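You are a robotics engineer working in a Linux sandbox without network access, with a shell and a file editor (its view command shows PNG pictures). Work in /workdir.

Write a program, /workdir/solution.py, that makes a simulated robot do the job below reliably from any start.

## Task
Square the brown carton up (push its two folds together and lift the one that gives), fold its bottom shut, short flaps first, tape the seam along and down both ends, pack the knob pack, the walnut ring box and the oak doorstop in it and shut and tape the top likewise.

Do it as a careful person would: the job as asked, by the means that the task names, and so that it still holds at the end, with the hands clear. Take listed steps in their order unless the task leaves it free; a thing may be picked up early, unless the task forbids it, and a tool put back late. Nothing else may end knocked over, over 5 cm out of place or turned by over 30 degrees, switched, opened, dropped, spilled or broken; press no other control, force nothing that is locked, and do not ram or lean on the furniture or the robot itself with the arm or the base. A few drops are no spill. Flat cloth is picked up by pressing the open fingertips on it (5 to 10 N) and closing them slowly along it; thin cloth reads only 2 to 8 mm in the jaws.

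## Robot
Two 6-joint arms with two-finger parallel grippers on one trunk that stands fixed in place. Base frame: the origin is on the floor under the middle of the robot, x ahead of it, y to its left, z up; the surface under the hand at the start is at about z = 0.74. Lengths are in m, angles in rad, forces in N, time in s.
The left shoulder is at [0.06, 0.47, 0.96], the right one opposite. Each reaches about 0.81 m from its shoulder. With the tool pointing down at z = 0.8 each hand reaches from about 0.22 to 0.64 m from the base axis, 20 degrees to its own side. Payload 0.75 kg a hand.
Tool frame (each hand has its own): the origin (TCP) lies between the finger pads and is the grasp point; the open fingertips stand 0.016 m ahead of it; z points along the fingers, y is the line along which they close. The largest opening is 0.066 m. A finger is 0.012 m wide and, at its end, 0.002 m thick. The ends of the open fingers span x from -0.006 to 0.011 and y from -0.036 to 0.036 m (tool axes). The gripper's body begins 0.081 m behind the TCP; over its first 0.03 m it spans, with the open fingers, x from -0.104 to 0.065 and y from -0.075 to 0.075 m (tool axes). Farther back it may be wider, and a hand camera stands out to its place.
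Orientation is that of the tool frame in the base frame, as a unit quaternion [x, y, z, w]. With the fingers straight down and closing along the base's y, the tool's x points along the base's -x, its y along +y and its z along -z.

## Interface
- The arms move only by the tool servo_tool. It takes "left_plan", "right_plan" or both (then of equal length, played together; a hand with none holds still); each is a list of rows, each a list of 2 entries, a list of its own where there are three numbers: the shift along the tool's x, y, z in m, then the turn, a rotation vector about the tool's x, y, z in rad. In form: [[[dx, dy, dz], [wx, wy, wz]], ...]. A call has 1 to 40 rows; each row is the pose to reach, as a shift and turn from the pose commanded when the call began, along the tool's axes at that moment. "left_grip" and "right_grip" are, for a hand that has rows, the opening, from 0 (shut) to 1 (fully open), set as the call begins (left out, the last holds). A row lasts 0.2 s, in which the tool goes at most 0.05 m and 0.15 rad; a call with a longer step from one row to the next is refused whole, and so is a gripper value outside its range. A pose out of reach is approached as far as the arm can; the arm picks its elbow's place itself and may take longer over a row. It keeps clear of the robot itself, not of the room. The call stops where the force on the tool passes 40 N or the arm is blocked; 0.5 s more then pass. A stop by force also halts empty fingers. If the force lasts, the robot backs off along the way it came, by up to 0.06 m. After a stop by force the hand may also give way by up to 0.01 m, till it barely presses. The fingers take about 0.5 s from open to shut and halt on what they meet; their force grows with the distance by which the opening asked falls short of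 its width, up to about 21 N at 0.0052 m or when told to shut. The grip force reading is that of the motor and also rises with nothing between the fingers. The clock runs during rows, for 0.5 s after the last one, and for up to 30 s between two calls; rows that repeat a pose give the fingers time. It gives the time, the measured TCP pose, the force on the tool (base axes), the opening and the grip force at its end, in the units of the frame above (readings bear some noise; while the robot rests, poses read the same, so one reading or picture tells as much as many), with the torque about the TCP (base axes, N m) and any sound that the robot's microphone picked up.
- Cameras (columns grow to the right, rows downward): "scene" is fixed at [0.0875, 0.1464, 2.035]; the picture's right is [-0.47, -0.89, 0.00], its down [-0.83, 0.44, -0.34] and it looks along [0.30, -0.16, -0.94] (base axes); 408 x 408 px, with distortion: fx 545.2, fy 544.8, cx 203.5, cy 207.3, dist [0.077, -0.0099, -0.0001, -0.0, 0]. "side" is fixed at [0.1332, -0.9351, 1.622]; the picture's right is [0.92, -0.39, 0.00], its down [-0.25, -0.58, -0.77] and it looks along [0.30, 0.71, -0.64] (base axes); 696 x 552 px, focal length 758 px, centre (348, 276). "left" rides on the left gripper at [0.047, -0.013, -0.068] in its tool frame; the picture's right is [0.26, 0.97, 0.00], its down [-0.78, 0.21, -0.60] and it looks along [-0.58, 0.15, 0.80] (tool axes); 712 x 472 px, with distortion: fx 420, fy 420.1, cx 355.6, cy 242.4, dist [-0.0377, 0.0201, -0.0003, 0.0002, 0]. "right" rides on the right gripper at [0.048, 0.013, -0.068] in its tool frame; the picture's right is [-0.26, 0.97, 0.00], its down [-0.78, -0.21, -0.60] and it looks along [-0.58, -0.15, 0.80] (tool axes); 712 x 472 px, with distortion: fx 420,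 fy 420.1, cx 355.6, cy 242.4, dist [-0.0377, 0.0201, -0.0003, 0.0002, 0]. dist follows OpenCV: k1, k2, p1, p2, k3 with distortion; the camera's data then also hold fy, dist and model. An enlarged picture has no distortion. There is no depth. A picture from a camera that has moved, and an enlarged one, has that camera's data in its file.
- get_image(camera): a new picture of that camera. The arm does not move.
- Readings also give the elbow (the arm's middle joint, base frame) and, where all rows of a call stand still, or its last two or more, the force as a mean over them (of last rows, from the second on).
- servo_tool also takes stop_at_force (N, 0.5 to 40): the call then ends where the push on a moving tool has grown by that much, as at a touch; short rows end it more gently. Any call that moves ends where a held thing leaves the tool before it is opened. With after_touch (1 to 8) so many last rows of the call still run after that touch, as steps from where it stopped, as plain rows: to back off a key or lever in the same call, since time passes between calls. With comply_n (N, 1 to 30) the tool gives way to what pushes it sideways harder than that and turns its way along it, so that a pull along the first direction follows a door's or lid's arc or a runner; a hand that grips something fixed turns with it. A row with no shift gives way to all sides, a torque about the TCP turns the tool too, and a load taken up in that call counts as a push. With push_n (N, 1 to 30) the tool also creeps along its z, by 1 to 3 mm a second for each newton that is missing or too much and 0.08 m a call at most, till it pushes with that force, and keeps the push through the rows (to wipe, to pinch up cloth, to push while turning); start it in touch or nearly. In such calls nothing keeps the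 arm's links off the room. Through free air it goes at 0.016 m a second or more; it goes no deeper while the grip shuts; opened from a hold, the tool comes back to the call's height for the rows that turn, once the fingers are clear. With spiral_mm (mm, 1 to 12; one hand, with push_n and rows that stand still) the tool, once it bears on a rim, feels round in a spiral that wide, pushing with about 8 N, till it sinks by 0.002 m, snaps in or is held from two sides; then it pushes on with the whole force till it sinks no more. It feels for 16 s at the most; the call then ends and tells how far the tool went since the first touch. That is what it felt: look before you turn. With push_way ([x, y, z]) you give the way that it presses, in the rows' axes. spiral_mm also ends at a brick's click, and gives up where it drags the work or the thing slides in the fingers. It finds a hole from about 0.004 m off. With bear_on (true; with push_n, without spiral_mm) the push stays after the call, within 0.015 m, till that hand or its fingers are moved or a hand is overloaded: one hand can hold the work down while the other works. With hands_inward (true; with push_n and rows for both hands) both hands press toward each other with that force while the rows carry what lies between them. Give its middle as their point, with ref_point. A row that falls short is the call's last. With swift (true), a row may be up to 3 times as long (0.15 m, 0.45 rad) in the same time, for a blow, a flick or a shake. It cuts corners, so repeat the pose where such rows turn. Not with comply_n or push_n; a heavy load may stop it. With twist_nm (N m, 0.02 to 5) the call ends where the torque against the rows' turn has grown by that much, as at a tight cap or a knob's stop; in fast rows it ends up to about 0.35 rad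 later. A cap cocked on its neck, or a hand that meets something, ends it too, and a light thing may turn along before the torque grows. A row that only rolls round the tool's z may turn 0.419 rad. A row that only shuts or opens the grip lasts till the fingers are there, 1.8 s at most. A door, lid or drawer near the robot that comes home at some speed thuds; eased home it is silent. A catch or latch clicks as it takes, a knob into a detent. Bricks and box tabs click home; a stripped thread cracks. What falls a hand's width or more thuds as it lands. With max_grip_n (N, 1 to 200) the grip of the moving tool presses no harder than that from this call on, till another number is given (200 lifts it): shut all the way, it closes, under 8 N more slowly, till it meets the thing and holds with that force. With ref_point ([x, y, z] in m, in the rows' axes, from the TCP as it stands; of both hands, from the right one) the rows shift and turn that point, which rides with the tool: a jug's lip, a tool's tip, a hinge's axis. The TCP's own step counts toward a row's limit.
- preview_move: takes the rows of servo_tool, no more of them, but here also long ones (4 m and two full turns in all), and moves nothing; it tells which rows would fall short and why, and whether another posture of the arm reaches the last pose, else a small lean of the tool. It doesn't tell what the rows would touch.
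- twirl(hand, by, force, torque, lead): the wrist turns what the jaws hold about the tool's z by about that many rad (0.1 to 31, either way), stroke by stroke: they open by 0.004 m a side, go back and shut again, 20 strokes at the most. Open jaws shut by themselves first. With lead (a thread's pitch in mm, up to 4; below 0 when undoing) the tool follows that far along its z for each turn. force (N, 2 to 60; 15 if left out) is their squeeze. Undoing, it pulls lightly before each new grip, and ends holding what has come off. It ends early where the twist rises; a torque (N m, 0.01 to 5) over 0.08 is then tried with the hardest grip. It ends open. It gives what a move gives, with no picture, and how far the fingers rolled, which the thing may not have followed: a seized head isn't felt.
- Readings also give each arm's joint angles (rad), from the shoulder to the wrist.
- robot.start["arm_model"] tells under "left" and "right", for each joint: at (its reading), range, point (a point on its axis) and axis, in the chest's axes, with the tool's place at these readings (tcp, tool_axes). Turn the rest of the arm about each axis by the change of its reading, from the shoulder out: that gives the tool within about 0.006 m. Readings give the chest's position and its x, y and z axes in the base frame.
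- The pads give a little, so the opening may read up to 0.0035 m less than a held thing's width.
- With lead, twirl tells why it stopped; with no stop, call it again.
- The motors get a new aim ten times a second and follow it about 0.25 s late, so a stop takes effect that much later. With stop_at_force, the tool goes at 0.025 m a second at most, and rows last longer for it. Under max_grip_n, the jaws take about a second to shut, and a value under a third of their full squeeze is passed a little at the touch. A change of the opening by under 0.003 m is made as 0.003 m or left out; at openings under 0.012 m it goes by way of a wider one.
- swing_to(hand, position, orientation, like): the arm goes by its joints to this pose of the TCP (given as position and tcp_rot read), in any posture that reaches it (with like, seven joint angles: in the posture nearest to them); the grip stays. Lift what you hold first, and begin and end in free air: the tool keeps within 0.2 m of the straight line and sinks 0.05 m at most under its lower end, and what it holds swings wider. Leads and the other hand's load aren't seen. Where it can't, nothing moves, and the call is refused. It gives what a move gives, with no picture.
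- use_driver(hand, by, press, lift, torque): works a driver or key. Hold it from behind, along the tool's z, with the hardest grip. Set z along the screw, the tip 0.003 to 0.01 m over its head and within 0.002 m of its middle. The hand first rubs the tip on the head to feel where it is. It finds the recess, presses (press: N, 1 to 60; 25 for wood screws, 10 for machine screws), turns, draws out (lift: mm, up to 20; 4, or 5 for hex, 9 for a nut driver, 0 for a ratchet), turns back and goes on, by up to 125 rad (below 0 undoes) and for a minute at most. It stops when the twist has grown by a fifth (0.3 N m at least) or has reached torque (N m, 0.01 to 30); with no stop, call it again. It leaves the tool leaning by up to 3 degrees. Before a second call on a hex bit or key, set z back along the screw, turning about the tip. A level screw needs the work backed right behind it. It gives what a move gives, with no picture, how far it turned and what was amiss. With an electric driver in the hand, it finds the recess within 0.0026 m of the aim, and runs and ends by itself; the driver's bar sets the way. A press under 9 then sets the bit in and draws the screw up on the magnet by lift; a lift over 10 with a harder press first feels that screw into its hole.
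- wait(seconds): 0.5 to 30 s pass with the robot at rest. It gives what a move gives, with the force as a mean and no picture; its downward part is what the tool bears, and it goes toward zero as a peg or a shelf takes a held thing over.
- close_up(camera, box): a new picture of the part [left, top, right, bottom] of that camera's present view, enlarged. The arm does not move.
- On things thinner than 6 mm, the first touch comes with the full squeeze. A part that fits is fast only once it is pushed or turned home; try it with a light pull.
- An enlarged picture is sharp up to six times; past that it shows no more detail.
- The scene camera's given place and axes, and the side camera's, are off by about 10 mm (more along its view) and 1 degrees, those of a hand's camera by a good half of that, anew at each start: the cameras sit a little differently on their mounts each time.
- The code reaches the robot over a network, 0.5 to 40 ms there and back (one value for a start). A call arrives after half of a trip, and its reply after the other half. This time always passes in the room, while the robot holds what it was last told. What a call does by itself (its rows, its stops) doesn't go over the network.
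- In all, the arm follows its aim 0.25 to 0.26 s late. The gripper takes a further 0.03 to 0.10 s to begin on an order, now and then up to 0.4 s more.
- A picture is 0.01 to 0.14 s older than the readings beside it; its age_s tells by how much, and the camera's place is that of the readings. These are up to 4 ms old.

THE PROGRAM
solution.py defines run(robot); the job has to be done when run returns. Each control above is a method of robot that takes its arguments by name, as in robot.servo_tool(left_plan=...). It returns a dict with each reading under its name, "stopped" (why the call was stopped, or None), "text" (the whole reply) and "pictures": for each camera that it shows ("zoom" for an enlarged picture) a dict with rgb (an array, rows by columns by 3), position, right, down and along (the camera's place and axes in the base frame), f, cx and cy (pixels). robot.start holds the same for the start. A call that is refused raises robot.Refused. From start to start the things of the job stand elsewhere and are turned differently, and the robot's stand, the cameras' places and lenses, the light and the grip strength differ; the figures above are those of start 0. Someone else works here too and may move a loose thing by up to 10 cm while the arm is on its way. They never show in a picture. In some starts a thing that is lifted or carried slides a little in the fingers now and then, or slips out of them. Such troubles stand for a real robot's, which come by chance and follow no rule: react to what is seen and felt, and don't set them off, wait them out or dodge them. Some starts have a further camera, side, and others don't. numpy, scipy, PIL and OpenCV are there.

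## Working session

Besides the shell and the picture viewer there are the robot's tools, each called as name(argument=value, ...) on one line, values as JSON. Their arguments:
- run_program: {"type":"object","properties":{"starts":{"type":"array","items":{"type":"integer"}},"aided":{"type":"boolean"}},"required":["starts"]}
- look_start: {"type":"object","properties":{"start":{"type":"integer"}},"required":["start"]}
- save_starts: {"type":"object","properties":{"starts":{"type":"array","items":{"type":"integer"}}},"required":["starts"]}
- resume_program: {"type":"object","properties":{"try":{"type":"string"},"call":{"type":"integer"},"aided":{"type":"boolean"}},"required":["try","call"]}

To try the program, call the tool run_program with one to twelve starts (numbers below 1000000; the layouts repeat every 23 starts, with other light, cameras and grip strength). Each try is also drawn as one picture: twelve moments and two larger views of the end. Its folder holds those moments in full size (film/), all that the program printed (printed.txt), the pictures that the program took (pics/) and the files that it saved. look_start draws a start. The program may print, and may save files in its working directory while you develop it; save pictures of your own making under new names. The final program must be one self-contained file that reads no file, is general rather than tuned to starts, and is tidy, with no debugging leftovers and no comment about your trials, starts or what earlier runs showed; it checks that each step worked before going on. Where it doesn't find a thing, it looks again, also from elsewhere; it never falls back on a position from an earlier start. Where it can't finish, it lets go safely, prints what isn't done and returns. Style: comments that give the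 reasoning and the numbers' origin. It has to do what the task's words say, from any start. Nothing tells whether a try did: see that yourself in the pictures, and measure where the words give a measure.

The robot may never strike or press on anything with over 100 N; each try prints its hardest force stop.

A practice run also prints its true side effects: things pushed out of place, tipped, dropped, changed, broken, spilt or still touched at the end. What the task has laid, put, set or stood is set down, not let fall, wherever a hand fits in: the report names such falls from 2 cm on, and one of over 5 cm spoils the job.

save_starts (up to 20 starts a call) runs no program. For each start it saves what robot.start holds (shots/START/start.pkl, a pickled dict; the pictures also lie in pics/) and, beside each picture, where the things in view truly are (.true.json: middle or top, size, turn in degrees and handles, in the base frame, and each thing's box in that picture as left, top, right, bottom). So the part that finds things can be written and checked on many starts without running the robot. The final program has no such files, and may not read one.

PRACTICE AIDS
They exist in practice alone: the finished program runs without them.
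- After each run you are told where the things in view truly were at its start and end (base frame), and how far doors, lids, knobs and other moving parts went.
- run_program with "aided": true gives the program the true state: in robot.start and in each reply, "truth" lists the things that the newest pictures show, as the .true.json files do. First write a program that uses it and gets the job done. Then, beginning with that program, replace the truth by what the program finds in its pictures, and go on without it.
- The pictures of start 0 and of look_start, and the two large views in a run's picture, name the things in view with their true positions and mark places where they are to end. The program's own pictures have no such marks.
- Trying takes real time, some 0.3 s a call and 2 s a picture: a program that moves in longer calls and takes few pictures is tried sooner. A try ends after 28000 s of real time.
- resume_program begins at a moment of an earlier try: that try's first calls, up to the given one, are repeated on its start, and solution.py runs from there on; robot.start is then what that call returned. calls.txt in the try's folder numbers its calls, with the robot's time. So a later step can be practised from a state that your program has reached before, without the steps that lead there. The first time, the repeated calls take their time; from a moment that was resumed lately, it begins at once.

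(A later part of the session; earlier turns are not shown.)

```bash
cd /workdir; grep -n "def \|self.find(\|look_for" src/h_flip.py src/g_square.py src/i_flaps.py src/j_tape.py | head -100; sed -n '/def turn_by_flap/,/^    def [a-su-z]/p' src/h_flip.py; sed -n '/def topple_gun/,/^    def [a-su-z]/p' src/j_tape.py; sed -n '/def find_gun/,/^    def [a-eg-z]/p' src/j_tape.py
```

```text
src/h_flip.py:12:    def expect(self, pose, rim, short=0.0, long=0.0):
src/h_flip.py:19:    def find_standing(self):
src/h_flip.py:22:        self.find(self.carton)
src/h_flip.py:24:    def tube(self):
src/h_flip.py:28:    def push_out(self):
src/h_flip.py:30:        def hand(x, up=0.0, yaw=0.0):
src/h_flip.py:33:        self.find(self.carton)
src/h_flip.py:44:        self.find(self.carton)
src/h_flip.py:48:    def flap_pinches(self, tube, back=0.0, splay=0.0):
src/h_flip.py:56:    def stand_up(self):
src/h_flip.py:58:        def carried(angle, lift=0.025):
src/h_flip.py:64:        def plan():
src/h_flip.py:85:    def in_place(self, target, slack, lengthwise=1.0):
src/h_flip.py:89:    def turn_path(self, target):
src/h_flip.py:93:    def swept(self, target):
src/h_flip.py:96:    def turn_by_flap(self, target, slack=1.0):
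src/h_flip.py:98:        def pinches(way, up=0.0):
src/h_flip.py:104:        def plan(way):
src/h_flip.py:127:    def turn_by_walls(self, target):
src/h_flip.py:133:        def hands(pose, tilt, gap=0.0, up=0.0):
src/h_flip.py:138:        def plan(tilt):
src/h_flip.py:157:    def turn_over(self):
src/h_flip.py:159:        def hands(height, angle=0.0, gap=0.0):
src/h_flip.py:164:        def rolled(angle):
src/h_flip.py:167:        def plan():
src/g_square.py:11:    def find_flat(self):
src/g_square.py:13:        self.find(self.carton)
src/g_square.py:22:    def fold_hands(self, flat, angle=0.0, gap=0.0, lift=0.0, left_lean=18):
src/g_square.py:34:    def squaring_room(self, flat):
src/g_square.py:42:    def squaring_place(self):
src/g_square.py:50:    def drag_path(self, target):
src/g_square.py:60:    def drag_hands(self, path):
src/g_square.py:72:    def on_flat(arm, flat, spot):
src/g_square.py:75:    def drag_plan(self, target):
src/g_square.py:85:    def drag(self):
src/g_square.py:87:        def plan():
src/g_square.py:105:    def square(self):
src/g_square.py:115:        def fold(angles, squeeze, lift, **pose):
src/g_square.py:150:        self.find(self.carton)
src/i_flaps.py:8:def on_flap(angle, radius, gap):
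src/i_flaps.py:20:    def fold_along(self, angles, hands, force, backing=None):
src/i_flaps.py:36:    def fold_short_flaps(self):
src/i_flaps.py:41:        def tips(inward, up, lean=25):
src/i_flaps.py:45:        def hands(angle):
src/i_flaps.py:49:        def plan():
src/i_flaps.py:67:    def on_long_flap(self, arm, inward, up, lean=None):
src/i_flaps.py:76:    def fold_long_flaps(self):
src/i_flaps.py:83:        def arc(arm, angle, gap=0.005):
src/i_flaps.py:86:        def plan():
src/j_tape.py:27:    def hang(self):
src/j_tape.py:31:    def gun_ways(self, gun, hang=34):
src/j_tape.py:37:        def arc(stages, askew):
src/j_tape.py:51:    def check_gun(self):
src/j_tape.py:55:    def take_gun(self):
src/j_tape.py:61:        def nearer():
src/j_tape.py:81:    def see_gun(self, swivels=(0,), twist=0.02):
src/j_tape.py:89:    def put_gun_back(self):
src/j_tape.py:105:    def seize_gun(self, gun, way, options):
src/j_tape.py:110:        def hands(choice):
src/j_tape.py:117:        def plan():
src/j_tape.py:129:    def leave_gun(self, path):
src/j_tape.py:137:    def draw_gun_in(self, gun):
src/j_tape.py:139:        def way(handle, lean):
src/j_tape.py:145:    def topple_gun(self):
src/j_tape.py:147:        def way(handle, side):
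src/j_tape.py:154:    def turn_gun_over(self):
src/j_tape.py:159:        def way(handle, rest):
src/j_tape.py:165:        def lay_down():
src/j_tape.py:180:    def find_gun(self):
src/j_tape.py:184:            gun = next(filter(self.look_for, (self.gun, self.fallen_gun, self.standing_gun)), None)
src/j_tape.py:198:    def tidy_gun(self):
src/j_tape.py:206:        self.find(self.gun)
src/j_tape.py:211:    def gun_is_home(self):
src/j_tape.py:214:    def gun_hand(self, x, z, lean):
src/j_tape.py:223:    def swing_gun(self, end):
src/j_tape.py:239:    def bring_gun(self):
src/j_tape.py:247:    def roll(self, *stops, push=None, along="xyz", within=0.003):
src/j_tape.py:267:    def aim_anew(self, **options):
src/j_tape.py:272:    def hold_down(self, inward, up, lean):
src/j_tape.py:281:    def lay_tape(self):
src/j_tape.py:319:    def end_views(self):
src/j_tape.py:328:    def check_tape(self):
src/j_tape.py:330:        def redder(view, points):
src/j_tape.py:332:            def tone(*offsets):
src/j_tape.py:354:    def shut(self):
    def turn_by_flap(self, target, slack=1.0):
        """Pinches a long flap and slides the carton to a pose; with the right hand and upright, where that reaches."""
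        def pinches(way, up=0.0):
            (_, side, tilt), path = way, self.turn_path(target)
            lean = self.carton.state[7 if side * cos(yaw_of(path[0]) - self.carton.state[2]) < 0 else 6]
            return [pose @ shift(0, side * (HALF_WIDTH - 0.03 * sin(lean)), self.rim + 0.028 + up) @ turn_y(tilt) @ DOWN
                    for pose in path]

        def plan(way):
            return {way[0]: [pinches(way, 0.075)[0], *pinches(way), pinches(way, 0.075)[-1]]}

        free = [arm for arm in (self.right, self.left) if not arm.load]
        ways = [(arm, side, tilt) for tilt in (0, -20, 20) for side in (-1, 1) for arm in free]
        for _ in range(4):
            self.find_standing()
            if self.in_place(target, slack):
                return
            if len(free) == 2:
                self.make_room(self.swept(target))
            arm, *_ = way = self.in_reach(plan, ways)
            self.close_in(self.carton, partial(plan, way), grip=0.6)
            self.settle({arm: pinches(way, 0.05)[0]}, within=0.003)
            self.settle({arm: pinches(way)[0]}, step=0.015, within=0.003)
            self.grip([arm], 0)
            self.settle({arm: pinches(way)}, step=0.015, turn=0.08, within=0.003)
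            self.grip([arm], 0.033)
            self.rise([arm], 0.075)
            self.carton.state[:3] = *target[:2, 3], yaw_of(target)
            slack = max(slack, 1.5)
        raise Failed("the carton does not turn")

    def turn_by_walls(self, target):
        """Slides the carton between the open left hand and the shut right one: three points that fix its yaw.

        The right hand keeps coming from the right, since its wrist would go straight if it turned along.
        The left one reaches farther if it tilts along its wall and both take the carton nearer to its end.
        """
        def hands(pose, tilt, gap=0.0, up=0.0):
            left, right = (pose @ shift(-0.001 * tilt, arm.side * (0.075 + gap), self.rim - 0.032 + up) for arm in self.arms)
            return {self.left: left @ turn_y(-tilt) @ self.left.leaning(40, 90),
                    self.right: shift(*right[:3, 3]) @ turn_z(10) @ self.right.leaning(40, 90)}

        def plan(tilt):
            path = self.turn_path(target)
            return together([hands(path[0], tilt, 0.02, 0.09)] + [hands(pose, tilt) for pose in path])

        for slack in (1.0, 1.5, 1.5, 2.0):
            self.find_standing()
            if self.in_place(target, slack, lengthwise=2.0):     # the fingers slip along the walls
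                return
            self.make_room(self.swept(target))
            tilt = self.in_reach(plan, (0, 10, 20, 30, 40))
            self.close_in(self.carton, partial(plan, tilt), grip={self.left: 1.0, self.right: 0.0})
            path = self.turn_path(target)
            self.settle(hands(path[0], tilt, 0.016), within=0.003)
            self.move(hands(path[0], tilt, -0.009), step=0.008)
            self.move(together([hands(pose, tilt, -0.009) for pose in path]), step=0.01)
            self.move(together([hands(path[-1], tilt, 0.02), hands(path[-1], tilt, 0.05, 0.11)]))
            self.carton.state[:3] = *target[:2, 3], yaw_of(target)
        raise Failed("the carton does not turn")

    def turn_over(self):
        """Clamps the carton between the ends of both hands' pads, near its centre of mass, and rolls the wrists."""
        def hands(height, angle=0.0, gap=0.0):
            middle = self.carton.facing(0) @ shift(z=height) @ turn_y(90 - angle)
            return {arm: middle @ shift(0, arm.side * (0.069 + gap)) @ arm.leaning(90, -90) @ shift(x=-0.0035)
                    for arm in self.arms}

        def rolled(angle):
            return hands(0.014 + 0.099 * sin(angle) + max(0.088 * cos(angle), -0.074 * cos(angle)), angle, -0.015)

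        def plan():
            self.turn_by_walls(on_table(*WORK))
            self.make_room(STANDING_ROOM)
            return together([hands(0.21, gap=0.045), hands(0.088)] + [rolled(a) for a in range(0, 181, 30)])

        self.close_in(self.carton, plan, grip=0.35)
        self.settle(hands(0.12, gap=0.022), within=0.004)
        self.settle(hands(0.090, gap=0.012))
        self.move(hands(0.090, gap=-0.015), step=0.006)
        self.debug("clamped")
        self.move(together([rolled(angle) for angle in range(0, 181, 5)]), step=0.015, turn=0.1)
        self.debug("rolled")
        self.move(hands(0.076, 180, -0.015), step=0.005)
        self.move(together([hands(0.085, 180, 0.03), hands(0.24, 180, 0.1)]), step=0.015)
        self.expect(self.carton.facing(0), RIM_UPRIGHT)
        self.find_standing()
    def topple_gun(self):
        """Tips the standing gun past its balance: toward its plate, unless there is more room or reach the other way."""
        def way(handle, side):
            edge = shift(0, -side * 0.029, -0.028)
            return [handle @ edge @ turn_x(side * angle) @ inv(edge) for angle in (0, 15, 30, 45)]

        sides = (1, -1) if place(inv(self.standing_gun.pose), TURNING_PLACE[:3, 3])[1] < 0.05 else (-1, 1)
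        self.leave_gun(self.seize_gun(self.standing_gun, way, sides))

    def turn_gun_over(self):
        """Lifts the gun that lies on its hub so that it swivels down in the fingers, and lays it on its plate.

        It hangs up to 25 degrees short of plumb, so the hand rocks to get it past that before its nose is set down.
        """
        def way(handle, rest):
            nose = rest @ shift(0.153, -0.017, 0.028) @ turn_z(180)
            return [handle, handle @ shift(0.087, 0, 0.29),
                    nose @ shift(0.12, 0, 0.3), nose @ shift(0.12, 0, 0.3) @ turn_y(-40), nose @ shift(0.02, 0, 0.29),
                    *(nose @ shift(0.26 * sin(angle), 0, 0.26 * cos(angle)) for angle in range(10, 91, 10))]

        def lay_down():
            self.settle({arm: path[0]}, 0.008, step=0.02)
            self.debug("hung")
            self.move({arm: path[1:4]}, step=0.02, turn=0.1)
            self.debug("rocked")
            self.leave_gun(path[4:])

        arm, taken = self.right, Plan.covered(self.others(None), 1.0, 0.015)
        rests = [on_table(x, self.gun_home[1, 3] + 0.03, yaw) for yaw in (60, 90, 30, 120, 0) for x in (0.42, 0.38)]
        rests.sort(key=lambda rest: (Plan.covered([place(rest, solid) for solid in WHOLE_GUN]) & taken).any())
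        path = self.seize_gun(self.fallen_gun, way, rests)
        self.check_gun()
        arm.load, arm.put_back = [block((-60, 60), (-60, 60), (0, 260))], lay_down
        lay_down()

    def find_gun(self):
    def find_gun(self):
        """Finds the gun after it has been in the hand. If it has slipped out, it may have come to rest any way."""
        self.find_standing()
        for _ in range(5):
            gun = next(filter(self.look_for, (self.gun, self.fallen_gun, self.standing_gun)), None)
            if gun is None:
                break
            near = norm(gun.state[:2] - self.right.shoulder[:2]) < 0.48     # from farther out it cannot be lifted
            if gun is self.gun and (near or self.gun_is_home()):
                return
            if not near:
                self.draw_gun_in(gun)
            elif gun is self.fallen_gun:
                self.turn_gun_over()
            else:
                self.topple_gun()
        raise Failed("the tape gun is not to be had")

    def tidy_gun(self):
```

```bash
cd /workdir; sed -n '/^class Arm/,$p' src/a_core.py | grep -v '^\s*$' | cut -c1-170; cat dev/build.sh; cat dev/harness.py | head -80
```

```text
class Arm:
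    """One arm's kinematics, with the errors of its readings: an offset for each joint and a shift."""
    # Link lengths, and the upper arm's built-in bend, as robot.start["arm_model"] has them.
    UPPER, FORE, HAND, BEND = 0.3059, 0.3000, 0.1997 + TIP, 0.1974
    REACH = 0.592   # of the wrist; a stretched arm cannot make up for its sag
    STIFFNESS = np.array([72, 225, 220, 95, 140, 30])   # N m per rad, from the joints' lag under known loads
    def __init__(self, name, start):
        self.name = name
        self.side = 1 if name == "left" else -1
        model = start["arm_model"][name]
        self.shoulder = np.add(model["point"][1], start["chest position"])
        self.limits = np.delete(model["range"], 2, axis=0) + (0.02, -0.02)  # joint 3 is a dummy
        self.errors = np.zeros(9)
        self.load = []      # what the hand holds, as solids in its own frame
        self.put_back = None    # the step that returns this to where it was taken from
        self.busy = False   # it holds the work, and must not be parked for a better view
        self.far = 0.615    # the leaflets' stands begin here at the nearest
        self.read(start)
        self.rebase()
    def read(self, reply):
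        self.joints = np.delete(reply[self.name + "_joint angles"], 2)
        turned = Rotation.from_quat(reply[self.name + "_tcp_rot"]).as_rotvec()
        self.reading = motion(reply[self.name + "_position"], turned) @ shift(z=TIP)
        self.width = reply[self.name + "_grip_width"]
        self.strain = norm(reply[self.name + "_wrist_force"])
        self.pressure = reply[self.name + "_wrist_force"][2] - 2    # on the way down, 2 N of it are the joints' friction
    def rebase(self):
        """Takes the measured pose for the commanded one, as the robot does after a stop."""
        self.command = self.reading
        self.aim_at(self.joints)
    def aim_at(self, posture):
        self.goal, self.posture = self.actual(posture), posture
        self.lead = np.zeros(3)     # how far the command has to lie beyond the goal for the hand to get there
        self.slant = np.zeros(3)    # the same for its attitude, as a rotation vector; this matters only with a long tool
        self.force = np.zeros(3)    # what the hand is to push with at the goal
        self.point = np.zeros(3)    # where it pushes, in its own frame: with the fingertips or with a tool
        self.deeper = np.zeros(3)   # how much farther than reckoned it has to be sent for that
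    def led(self, pose):
        """What has to be commanded for a pose."""
        turned = motion((0, 0, 0), self.slant) @ pose
        return shift(*self.lead + self.deeper + place(pose - turned, self.point)) @ turned
    def leaning(self, lean, roll):
        """The hand's attitude, leaning out to its own side. At a roll of 90 its bulky side is outward, at -90 inward."""
        return turn_x(-self.side * lean) @ turn_z(self.side * roll) @ DOWN
    def nominal(self, joints):
        waist, upper, elbow, roll, pitch, spin = np.degrees(joints)
        base = shift(*self.shoulder) @ turn_z(-self.side * waist)
        wrist = (base @ turn_y(upper + np.degrees(self.BEND)) @ shift(z=self.UPPER)
                 @ turn_y(elbow - 90 - np.degrees(self.BEND)) @ shift(x=self.FORE))
        return (wrist @ turn_x(-self.side * roll) @ turn_y(pitch) @ turn_x(-self.side * spin)
                @ turn_y(90) @ shift(z=self.HAND))
    def actual(self, joints, errors=None):
        errors = self.errors if errors is None else errors
        return shift(*errors[6:]) @ self.nominal(joints + errors[:6])
    @property
    def pose(self):
        return self.actual(self.joints) @ inv(self.nominal(self.joints)) @ self.reading
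    def jacobian(self, joints):
        moved = [place(self.nominal(joints + step), self.point) for step in 1e-5 * np.eye(6)]
        return (moved - place(self.nominal(joints), self.point)) / 1e-5
    def give(self, joints, force):
        """How far the soft joints must be commanded past a posture for the hand to push with a force."""
        return self.jacobian(joints) @ force / self.STIFFNESS if force.any() else 0.0
    def hardness(self):
        """The force for each metre by which fingertips that cannot slide are sent deeper; it is 1 to 5 N a millimetre."""
        jacobian = self.jacobian(self.joints)
        return inv(jacobian.T / self.STIFFNESS @ jacobian)[2, 2]
    def solids(self):
        """The whole arm as convex solids, a little too large, for telling what it hides."""
        pose, bulk = self.pose, block(*[(-48, 48)] * 3)
        waist, upper = np.degrees(self.joints[:2])
        elbow = place(shift(*self.shoulder) @ turn_z(-self.side * waist) @ turn_y(upper + np.degrees(self.BEND)),
                      (0, 0, self.UPPER))
        links = itertools.pairwise([self.shoulder, elbow, place(pose, (0, 0, -self.HAND))])
        return [np.vstack([bulk + a, bulk + b]) for a, b in links] + hand_at(pose, self.width)
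    def wrist(self, pose):
        return pose[:3, 3] - self.HAND * pose[:3, 2] - self.errors[6:] - self.shoulder
    def solutions(self, pose):
        """Both postures (as they would be read) for a pose; one beyond reach gives the stretched arm."""
        wrist = self.wrist(pose)
        span = min(norm(wrist), self.UPPER + self.FORE - 0.004)
        azimuth, rise = np.arctan2(wrist[1], wrist[0]), np.arcsin(wrist[2] / norm(wrist))
        at_shoulder = np.arccos((self.UPPER ** 2 + span ** 2 - self.FORE ** 2) / (2 * self.UPPER * span))
        at_wrist = np.arcsin(np.sin(at_shoulder) * self.UPPER / self.FORE)
        upper, droop = np.pi / 2 - rise - at_shoulder - self.BEND, at_wrist - rise
        rest = inv(turn_z(np.degrees(azimuth)) @ turn_y(np.degrees(droop))) @ pose @ turn_y(-90)
        found = []
        for flip in (1, -1):
            roll = np.arctan2(flip * rest[1, 0], -flip * rest[2, 0])
            spin = np.arctan2(flip * rest[0, 1], flip * rest[0, 2])
            joints = np.array([-self.side * azimuth, upper, droop + np.pi / 2 - upper, -self.side * roll,
                               flip * np.arccos(np.clip(rest[0, 0], -1, 1)), -self.side * spin])
            found.append(wrap(joints - self.errors[:6], 2 * np.pi))
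        return found
    def follow(self, poses, posture, slack):
        """The postures that lead through neighbouring poses from the given one on."""
        path = []
        for pose in poses:
            turns = [wrap(joints - posture, 2 * np.pi) for joints in self.solutions(pose)]
            posture = np.clip(posture + min(turns, key=norm), *self.limits.T)
            short, askew = distance(self.actual(posture), pose)
            if short > slack or askew > 10 * slack:
                raise Failed(f"the {self.name} arm does not reach {np.round(pose[:3, 3], 3)}")
            path.append(posture)
        return path
    def posture_for(self, poses):
        """The posture from which the arm gets through all poses farthest from its joints' ends, or None."""
        if max(norm(self.wrist(pose)) for pose in poses) > self.REACH:
            return None
        dense = [poses[0]] + interpolate({self: poses[0]}, {self: poses}, 0.03, 0.2)[self]
        best, best_room = None, -np.inf
        for first in self.solutions(poses[0]):
            try:
                path = np.array(self.follow(dense, first, slack=0.002))
            except Failed:
                continue
            room = min((path - self.limits[:, 0])[:, 3:].min(), (self.limits[:, 1] - path)[:, 3:].min())
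            if room > best_room:
                best, best_room = path[0], room
        return best
    def parked(self, wrist):
        """The arm drawn in high and to its own side, out of the scene camera's view of the work."""
        return np.r_[-0.7, -0.65, 2.2, wrist]
    def route(self, end, obstacles):
        """Postures up to `end`, so close to each other that the robot follows the same joint path."""
        def through(*stops):
            return [joints for a, b in itertools.pairwise(stops)
                    for joints in np.linspace(a, b, int(np.abs(b - a).max() / 0.12) + 2)[1:]]
        def raised(joints, height):
            pose = self.actual(joints)
            pose[2, 3] = height + max(self.actual(ends)[2, 3] for ends in (start, end))
            return np.clip(min(self.solutions(pose), key=lambda other: norm(other - joints)), *self.limits.T)
        def drawn_in(joints, share):
            return joints + share * (self.parked(joints[3:]) - joints)
        # The arm goes no farther out of its way than it must.
        start = self.posture
        at_ends = np.vstack([self.outline(start), self.outline(end)])
        floor = min(TABLE + 0.08, at_ends[:, 2].min() - 0.005)
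        detours, snug, margin = [(drawn_in, share) for share in (0, 0.3, 0.6, 1)], obstacles, 0.03
        if self.load:   # it is rather kept over the table, and goes up and down as near to things as it is at the ends
            detours[1:1], margin = [(raised, height) for height in (0.01, 0.04, 0.1, 0.2)], 0.02
            snug = [(x, y, norm(at_ends[at_ends[:, 2] < top, :2] - (x, y), axis=1).min(initial=radius) - 0.004, top)
                    for x, y, radius, top in obstacles]
        for detour, amount in detours:
            via = detour(start, amount), detour(end, amount)
            path = through(start, *via, end)
            if self.stays_clear(through(*via), floor, obstacles) and self.stays_clear(path, floor, snug, margin):
                break
        return path
    def outline(self, joints):
        return place(self.actual(joints), np.vstack([HAND_POINTS, *self.load]))
    def stays_clear(self, postures, floor, obstacles=(), margin=0.03):
        """Whether hand and load stay above a floor, the robot's stand and upright cylinders, and short of the leaflets.
        The stand reaches to x = 0.2 and z = 0.833. Leaflets that face the robot lean back; those that face away
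        overhang to 35 mm behind their foot.
        """
        x, y, z = np.vstack([self.outline(joints) for joints in postures]).T
        return (np.all(z > np.where(x < 0.2 + margin, 0.833 + 0.6 * margin, floor))
                and np.all((x < self.far + np.minimum(0.005 + 0.45 * (z - TABLE), 0.03)) | (z > 1.03))
                and all(np.all((z > top) | (np.hypot(x - cx, y - cy) > radius)) for cx, cy, radius, top in obstacles))
def interpolate(starts, paths, step, turn):
    """Fills in poses, the same number for each arm, so that none is more than a step from the last."""
    dense = {arm: [starts[arm]] for arm in paths}
    for i in range(max(map(len, paths.values()))):
        legs = {arm: (dense[arm][-1], path[min(i, len(path) - 1)]) for arm, path in paths.items()}
        count = max(np.max(np.divide(distance(*leg), (step, turn))) for leg in legs.values())
        count = max(1, int(np.ceil(count - 1e-6)))
        for arm, leg in legs.items():
            dense[arm] += [blend(*leg, (j + 1) / count) for j in range(count)]
    return {arm: poses[1:] for arm, poses in dense.items()}
def together(steps):
    """Turns a list of poses for several hands into a path for each hand."""
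    return {arm: [poses[arm] for poses in steps] for arm in steps[0]}
class Mover:
    """Moves the hands to true poses, in spite of the readings' errors and the soft joints."""
    def __init__(self, robot):
        self.robot = robot
        self.left, self.right = self.arms = Arm("left", robot.start), Arm("right", robot.start)
    def play(self, postures, grip=None, hold=1, **options):
        """Sends the arms through postures, as rows of tool poses."""
        paths = {arm: [arm.nominal(joints) @ shift(z=-TIP) for joints in path] for arm, path in postures.items()}
        rows = interpolate({arm: arm.command @ shift(z=-TIP) for arm in paths}, paths, 0.048, 0.145)
        rows = {arm: poses + poses[-1:] * hold for arm, poses in rows.items()}
        if grip is not None:
            options.update({arm.name + "_grip": grip[arm] if isinstance(grip, dict) else grip for arm in rows})
        for first in range(0, max(map(len, rows.values())), 40):
            for arm, poses in rows.items():
                steps = [shift(z=TIP) @ inv(arm.command) @ pose for pose in poses[first:first + 40]]
                options[arm.name + "_plan"] = [[s[:3, 3].tolist(), rotvec_of(s).tolist()] for s in steps]
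            reply = self.robot.servo_tool(**options)
            short = next((reply[key] for key in reply if "out of reach" in key), None)
            played = int(re.search(r"\d+", short)[0]) if short else 40     # a row that falls short is the call's last
            for arm in self.arms:
                arm.read(reply)
                if reply["stopped"]:
                    arm.rebase()
                elif arm in rows:
                    arm.command = rows[arm][first:first + played][-1] @ shift(z=TIP)
                    if short:
                        arm.aim_at(arm.joints)
            if reply["stopped"] or short:
                raise Failed(reply["stopped"] or short)
    def move(self, paths, step=0.03, turn=0.12, push=None, **options):
        """Moves straight through true poses; on the way each hand's push changes to the given one, or to none."""
        paths = {arm: path if isinstance(path, list) else [path] for arm, path in paths.items()}
        dense = interpolate({arm: arm.goal for arm in paths}, paths, step, turn)
        postures, forces, push = {}, {}, push or {}
        for arm, poses in dense.items():
            arm.deeper *= arm in push
            slack = 0.012 + distance(arm.goal, arm.led(arm.goal))[0]
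            postures[arm] = arm.follow([arm.led(pose) for pose in poses], arm.posture, slack)
            forces[arm] = np.linspace(arm.force, push.get(arm, np.zeros(3)), len(poses) + 1)[1:]
        self.play({arm: [joints + arm.give(joints, force) for joints, force in zip(path, forces[arm])]
                   for arm, path in postures.items()}, **options)
        for arm, poses in dense.items():
            arm.goal, arm.posture, arm.force = poses[-1], postures[arm][-1], forces[arm][-1]
    def learn(self, arms, axes=np.eye(3), point=(0, 0, 0), within=0.0):
        """Leads from now on by what the hands' point trails along the axes. Returns the arms that trailed."""
        lags = {arm: axes.T @ axes @ (place(arm.goal, point) - place(arm.pose, point)) for arm in arms}
        trailing = [arm for arm in arms if norm(lags[arm]) > within]
        for arm in trailing:
            arm.lead = np.clip(arm.lead + 0.9 * lags[arm], -0.03, (0.03, 0.03, 0.04))
        return trailing
    def settle(self, paths, within=0.002, axes=np.eye(3), point=(0, 0, 0), **options):
        """Moves, then corrects along the given axes until the hands' point is where it should be."""
        self.move(paths, **options)
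        self.catch_up(paths, within, axes, point)
    def catch_up(self, arms, within, axes=np.eye(3), point=(0, 0, 0)):
        for _ in range(4):
            # Friction alone reads up to 15 N; a hand that reads 25 N is held up by something.
            trailing = self.learn([arm for arm in arms if arm.strain < 25], axes, point, within)
            if not trailing:
                break
            self.stay(trailing)
    def press(self, paths, force, within=2.5, **options):
        """Moves while pressing down, then corrects the hands' heights until each of them reads that force."""
        self.move(paths, push={arm: (0, 0, -force) for arm in paths}, **options)
        for _ in range(4):
            amiss = [arm for arm in paths if abs(arm.pressure - force) > within]
            if not amiss:
                break
            for arm in amiss:
                arm.deeper[2] -= np.clip(0.8 * (force - arm.pressure) / arm.hardness(), -0.005, 0.005)
            self.stay(amiss)
    def slide(self, hands):
        """Drags what lies under the shut fingertips along their ways, and lifts them off it."""
        self.settle({arm: shift(z=0.012) @ poses[0] for arm, poses in hands.items()}, within=0.003)
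        self.press({arm: poses[0] for arm, poses in hands.items()}, 6, step=0.006)
        for i in range(1, max(map(len, hands.values())), 3):
            self.press({arm: poses[i:i + 3] for arm, poses in hands.items()}, 6, within=7, step=0.015)
            self.learn(hands, LEVEL, within=0.004)
        self.stay(hands)
        for arm in hands:
            arm.lead[:2] = 0    # or the hands would drag it on as they ease off
        self.stay(hands, hold=0)
        self.rise(hands, 0.07, step=0.015)
    def lower(self, arm, pose, **options):
        """Lowers the fingers beside a thing. If one has landed on it, going on would roll it over."""
        self.settle({arm: pose}, **options)
        if arm.pose[2, 3] - pose[2, 3] > 0.005 and arm.pressure > 10:
            raise Failed("a finger has landed on something")
    def stay(self, arms, **options):
        self.move({arm: arm.goal for arm in arms}, push={arm: arm.force for arm in arms}, **options)
    def grip(self, arms, width):
        for arm in arms:
            arm.load = []
        self.stay(arms, grip=min(width / FULL_OPEN, 1.0), hold=3)
    def rise(self, arms, height, **options):
        self.move({arm: shift(z=height) @ arm.goal for arm in arms}, **options)
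    def obstacles(self):
        return []
    def swing(self, postures, **options):
        """Goes joint by joint to postures, by way of the parking place where the direct way is unsafe."""
        for arm, end in postures.items():
            if arm.posture[4] * end[4] < 0:
                self.bend_over(arm, end)
        self.play({arm: arm.route(end, self.obstacles()) for arm, end in postures.items()}, **options)
        for arm, end in postures.items():
            arm.aim_at(end)
            if np.abs(arm.joints - end).max() > 0.5:
                arm.aim_at(arm.joints)
                raise Failed(f"the {arm.name} arm ended in another posture")
    def bend_over(self, arm, end):
        """Bends the wrist to its other side. Rows of poses cannot lead through a straight wrist."""
        before, after = (arm.parked((end[3], np.copysign(0.5, joints[4]), end[5])) for joints in (arm.posture, end))
        self.swing({arm: before}, hold=0)
        self.swing_to(arm, after)
    def swing_to(self, arm, posture):
        """Leaves the way to the robot. Unlike rows, this commands a pose outright, so that it is known exactly afterward."""
        tcp = arm.nominal(posture) @ shift(z=-TIP)
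        arm.read(self.robot.swing_to(hand=arm.name, position=tcp[:3, 3].tolist(), like=np.insert(posture, 2, 0).tolist(),
                                     orientation=Rotation.from_matrix(tcp[:3, :3]).as_quat().tolist()))
        arm.command = arm.nominal(posture)
        arm.aim_at(posture)
    @staticmethod
    def postures_for(plans):
        postures = {arm: arm.posture_for(plan) for arm, plan in plans.items()}
        if any(posture is None for posture in postures.values()):
            raise Failed("the work is out of reach")
        return postures
    def approach(self, plans, **options):
        """Swings to the first pose of each plan, in a posture that serves for the whole plan."""
        self.swing(self.postures_for(plans), **options)
    @staticmethod
    def in_reach(plan, options):
        """The first of the options for which the arms get through plan(option)."""
        for option in options:
            if all(arm.posture_for(poses) is not None for arm, poses in plan(option).items()):
                return option
        raise Failed("the work is out of reach")
    def park(self, *arms):
        away = {arm: arm.parked(arm.posture[3:]) for arm in arms or self.arms if not arm.busy}
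        away = {arm: posture for arm, posture in away.items() if np.abs(posture - arm.posture).max() > 0.05}
        if away:
            self.swing(away)
#!/bin/bash
# build.sh [exp.py]: solution.py = src + harness + experiment; without arguments the final program
cd /workdir
cat src/*.py > dev/lib.py
if [ $# -gt 0 ]; then cat src/*.py dev/harness.py "$@" > solution.py; else python3 dev/final.py; fi
python3 -m py_compile solution.py


# ================= development harness (not part of the final program) =================
import pickle, os, time, traceback
np.set_printoptions(precision=4, suppress=True, linewidth=200)
import sys,types
def _reg():
    m=types.ModuleType(__name__); m.__dict__.update(globals()); sys.modules[__name__]=m
class Spy:
    def __init__(s,r,n=0): s.r=r; s.n=n; s.start=r.start; s.Refused=r.Refused; s.last=r.start; s.T={}; s.note(r.start); s.g=None
    def note(s,r):
        s.last=r
        for t in r.get('truth',[]): s.T[t['name']]=dict(t,n=s.n)
    def __getattr__(s,name):
        def f(**k):
            r=getattr(s.r,name)(**k); s.n+=1; _trace(s,name,k,r); s.note(r)
            if r.get('stopped'): print(s.n,'STOP',r['stopped'][:110])
            if r.get('sound'): print(s.n,'SOUND',r['sound'])
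            return r
        return f
    def car(s,tag=''):
        T={t['name'].replace('brown carton','').strip():t for t in s.last.get('truth',[]) if 'brown carton' in t['name']}
        c=T.get(''); w=T.get('left wall') or T.get('right wall') or {}
        print(s.n,tag,':',*((*np.int32(np.round(np.array(c['centre'])*1e3)),int(c['yaw']),c['tilt']) if c else ()),'W',w.get('now'),' '.join(''.join(x[0] for x in n.split()[:2])+f"{t['now']:.0f}" for n,t in sorted(T.items(),key=lambda a:a[0].split()[1:]+[a[0]]) if 'flap' in n and abs(t['now'])>2),end='')
def dump(obj,f):
    _reg(); r=obj.robot; obj.robot=None
    try: pickle.dump(obj,open(f,'wb'))
    finally: obj.robot=r
def load(f,robot=None):
    _reg(); o=pickle.load(open(f,'rb')); o.robot=robot; return o
_play=Mover.play
def _dplay(s,postures,**k):
    n0=s.robot.n
    try: _play(s,postures,**k)
    except Failed as e:
        print(s.robot.n,'PLAY',str(e)[:130])
        if 'row' in str(e) and 'force' not in str(e):
            for a,P in postures.items():
                P=np.array(P); i=np.argmin([distance(a.nominal(q),a.reading)[1]+5*distance(a.nominal(q),a.reading)[0] for q in P]); print('   ',a.name,i,len(P),'plan',P[i],'read',a.joints)
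        raise
Mover.play=_dplay
QUIET=False
def _note(s,thing,views,state,support,in_sight):
    R=s.robot; n={'carton':'brown carton','tape gun':'red tape gun'}.get(thing.name,thing.name); t=R.T.get(n)
    if not(QUIET and support>=.8 and in_sight>=.35): print(R.n,'see',thing.name[:6],np.round(state[:2]*1e3).astype(int),np.round(state[2:]).astype(int),'%.2f %.2f'%(support,in_sight),'|',t and (t['centre'][:2],t['yaw']) if t and t['n']>=R.n-1 else '')
    for i,v in enumerate(views):
        im=np.uint8(np.clip(v.rgb,0,255)).copy()
        for q in thing.outline(state): cv2.polylines(im,[cv2.convexHull(np.int32(v.project(q)*16))],True,(0,255,0) if support>=.7 and in_sight>=.25 else (255,0,0),1,cv2.LINE_AA,4)
        cv2.putText(im,f'{R.n} {support:.2f}',(4,22),0,0.8,(0,0,255),2); cv2.imwrite(f'see_{R.n:03d}_{i}.jpg',im[...,::-1])
Watcher.note=_note
def _dbg(s,*a):
    R=s.robot
    if isinstance(a[0],str) and a[0]=='seat':
        print(R.n,'hold',a[0][:4],np.r_[a[1][:3]*1e3,np.degrees(a[1][3:])].round().astype(int),'%.2f'%a[2],['%.3f'%h.width for h in s.arms]); return
    if R.aided and not any(t["name"]=="brown carton" for t in R.last.get("truth",[])): R.get_image(camera="scene")
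    R.car(' '.join(str(np.round(x).astype(int) if isinstance(x,list) else x) for x in a if isinstance(x,(str,int,float)) or isinstance(x,list) and len(x)==3))
    for h in s.arms: print(' |',h.name[0],*((h.goal-h.pose)[:3,3]*1e3).round().astype(int),'w%.0f'%(h.width*1e3),end='')
    print()
Job.debug=_dbg
def begin(robot,res=None):
    R=Spy(robot,res[1] if res else 0); R.aided='truth' in robot.start
    R.g=load(f'/workdir/runs/{res[0]}/at_{res[1]}.pkl',R) if res else Job(R)
    return R.g
def mark(g,tag):
    print('==',tag,g.robot.n); dump(g,f'at_{g.robot.n}.pkl')
SHOT=[0]
def shot(g,tag,point=None,size=0.4,side=True,hand=None):
    """debug pictures: scene zoom and side zoom about a point"""
    R=g.robot; point=np.array(point if point is not None else (*g.carton.state[:2],0.84)); ims=[]
    ims.append(g.zoom(point,size).rgb)
    if side and 'side' in R.start['pictures']:
        v=View(R.start['pictures']['side'],np.eye(4)); h=min(size/2/v.pixel_size(point),270); u,w=np.clip(v.project(point),h,v.size-h)
        ims.append(R.close_up(camera='side',box=[int(u-h),int(w-h),int(u+h),int(w+h)])['pictures']['zoom']['rgb'])
    if hand: ims.append(R.get_image(camera=hand)['pictures'][hand]['rgb'])
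    for i,im in enumerate(ims):
        im=np.uint8(np.clip(im,0,255)).copy(); cv2.putText(im,f'{R.n} {tag}',(4,26),0,0.9,(255,0,0),2); cv2.imwrite(f'shot_{R.n:03d}_{i}.jpg',im[...,::-1])
def guarded(f):
    def run(robot):
        try: f(robot)
        except Exception:
```

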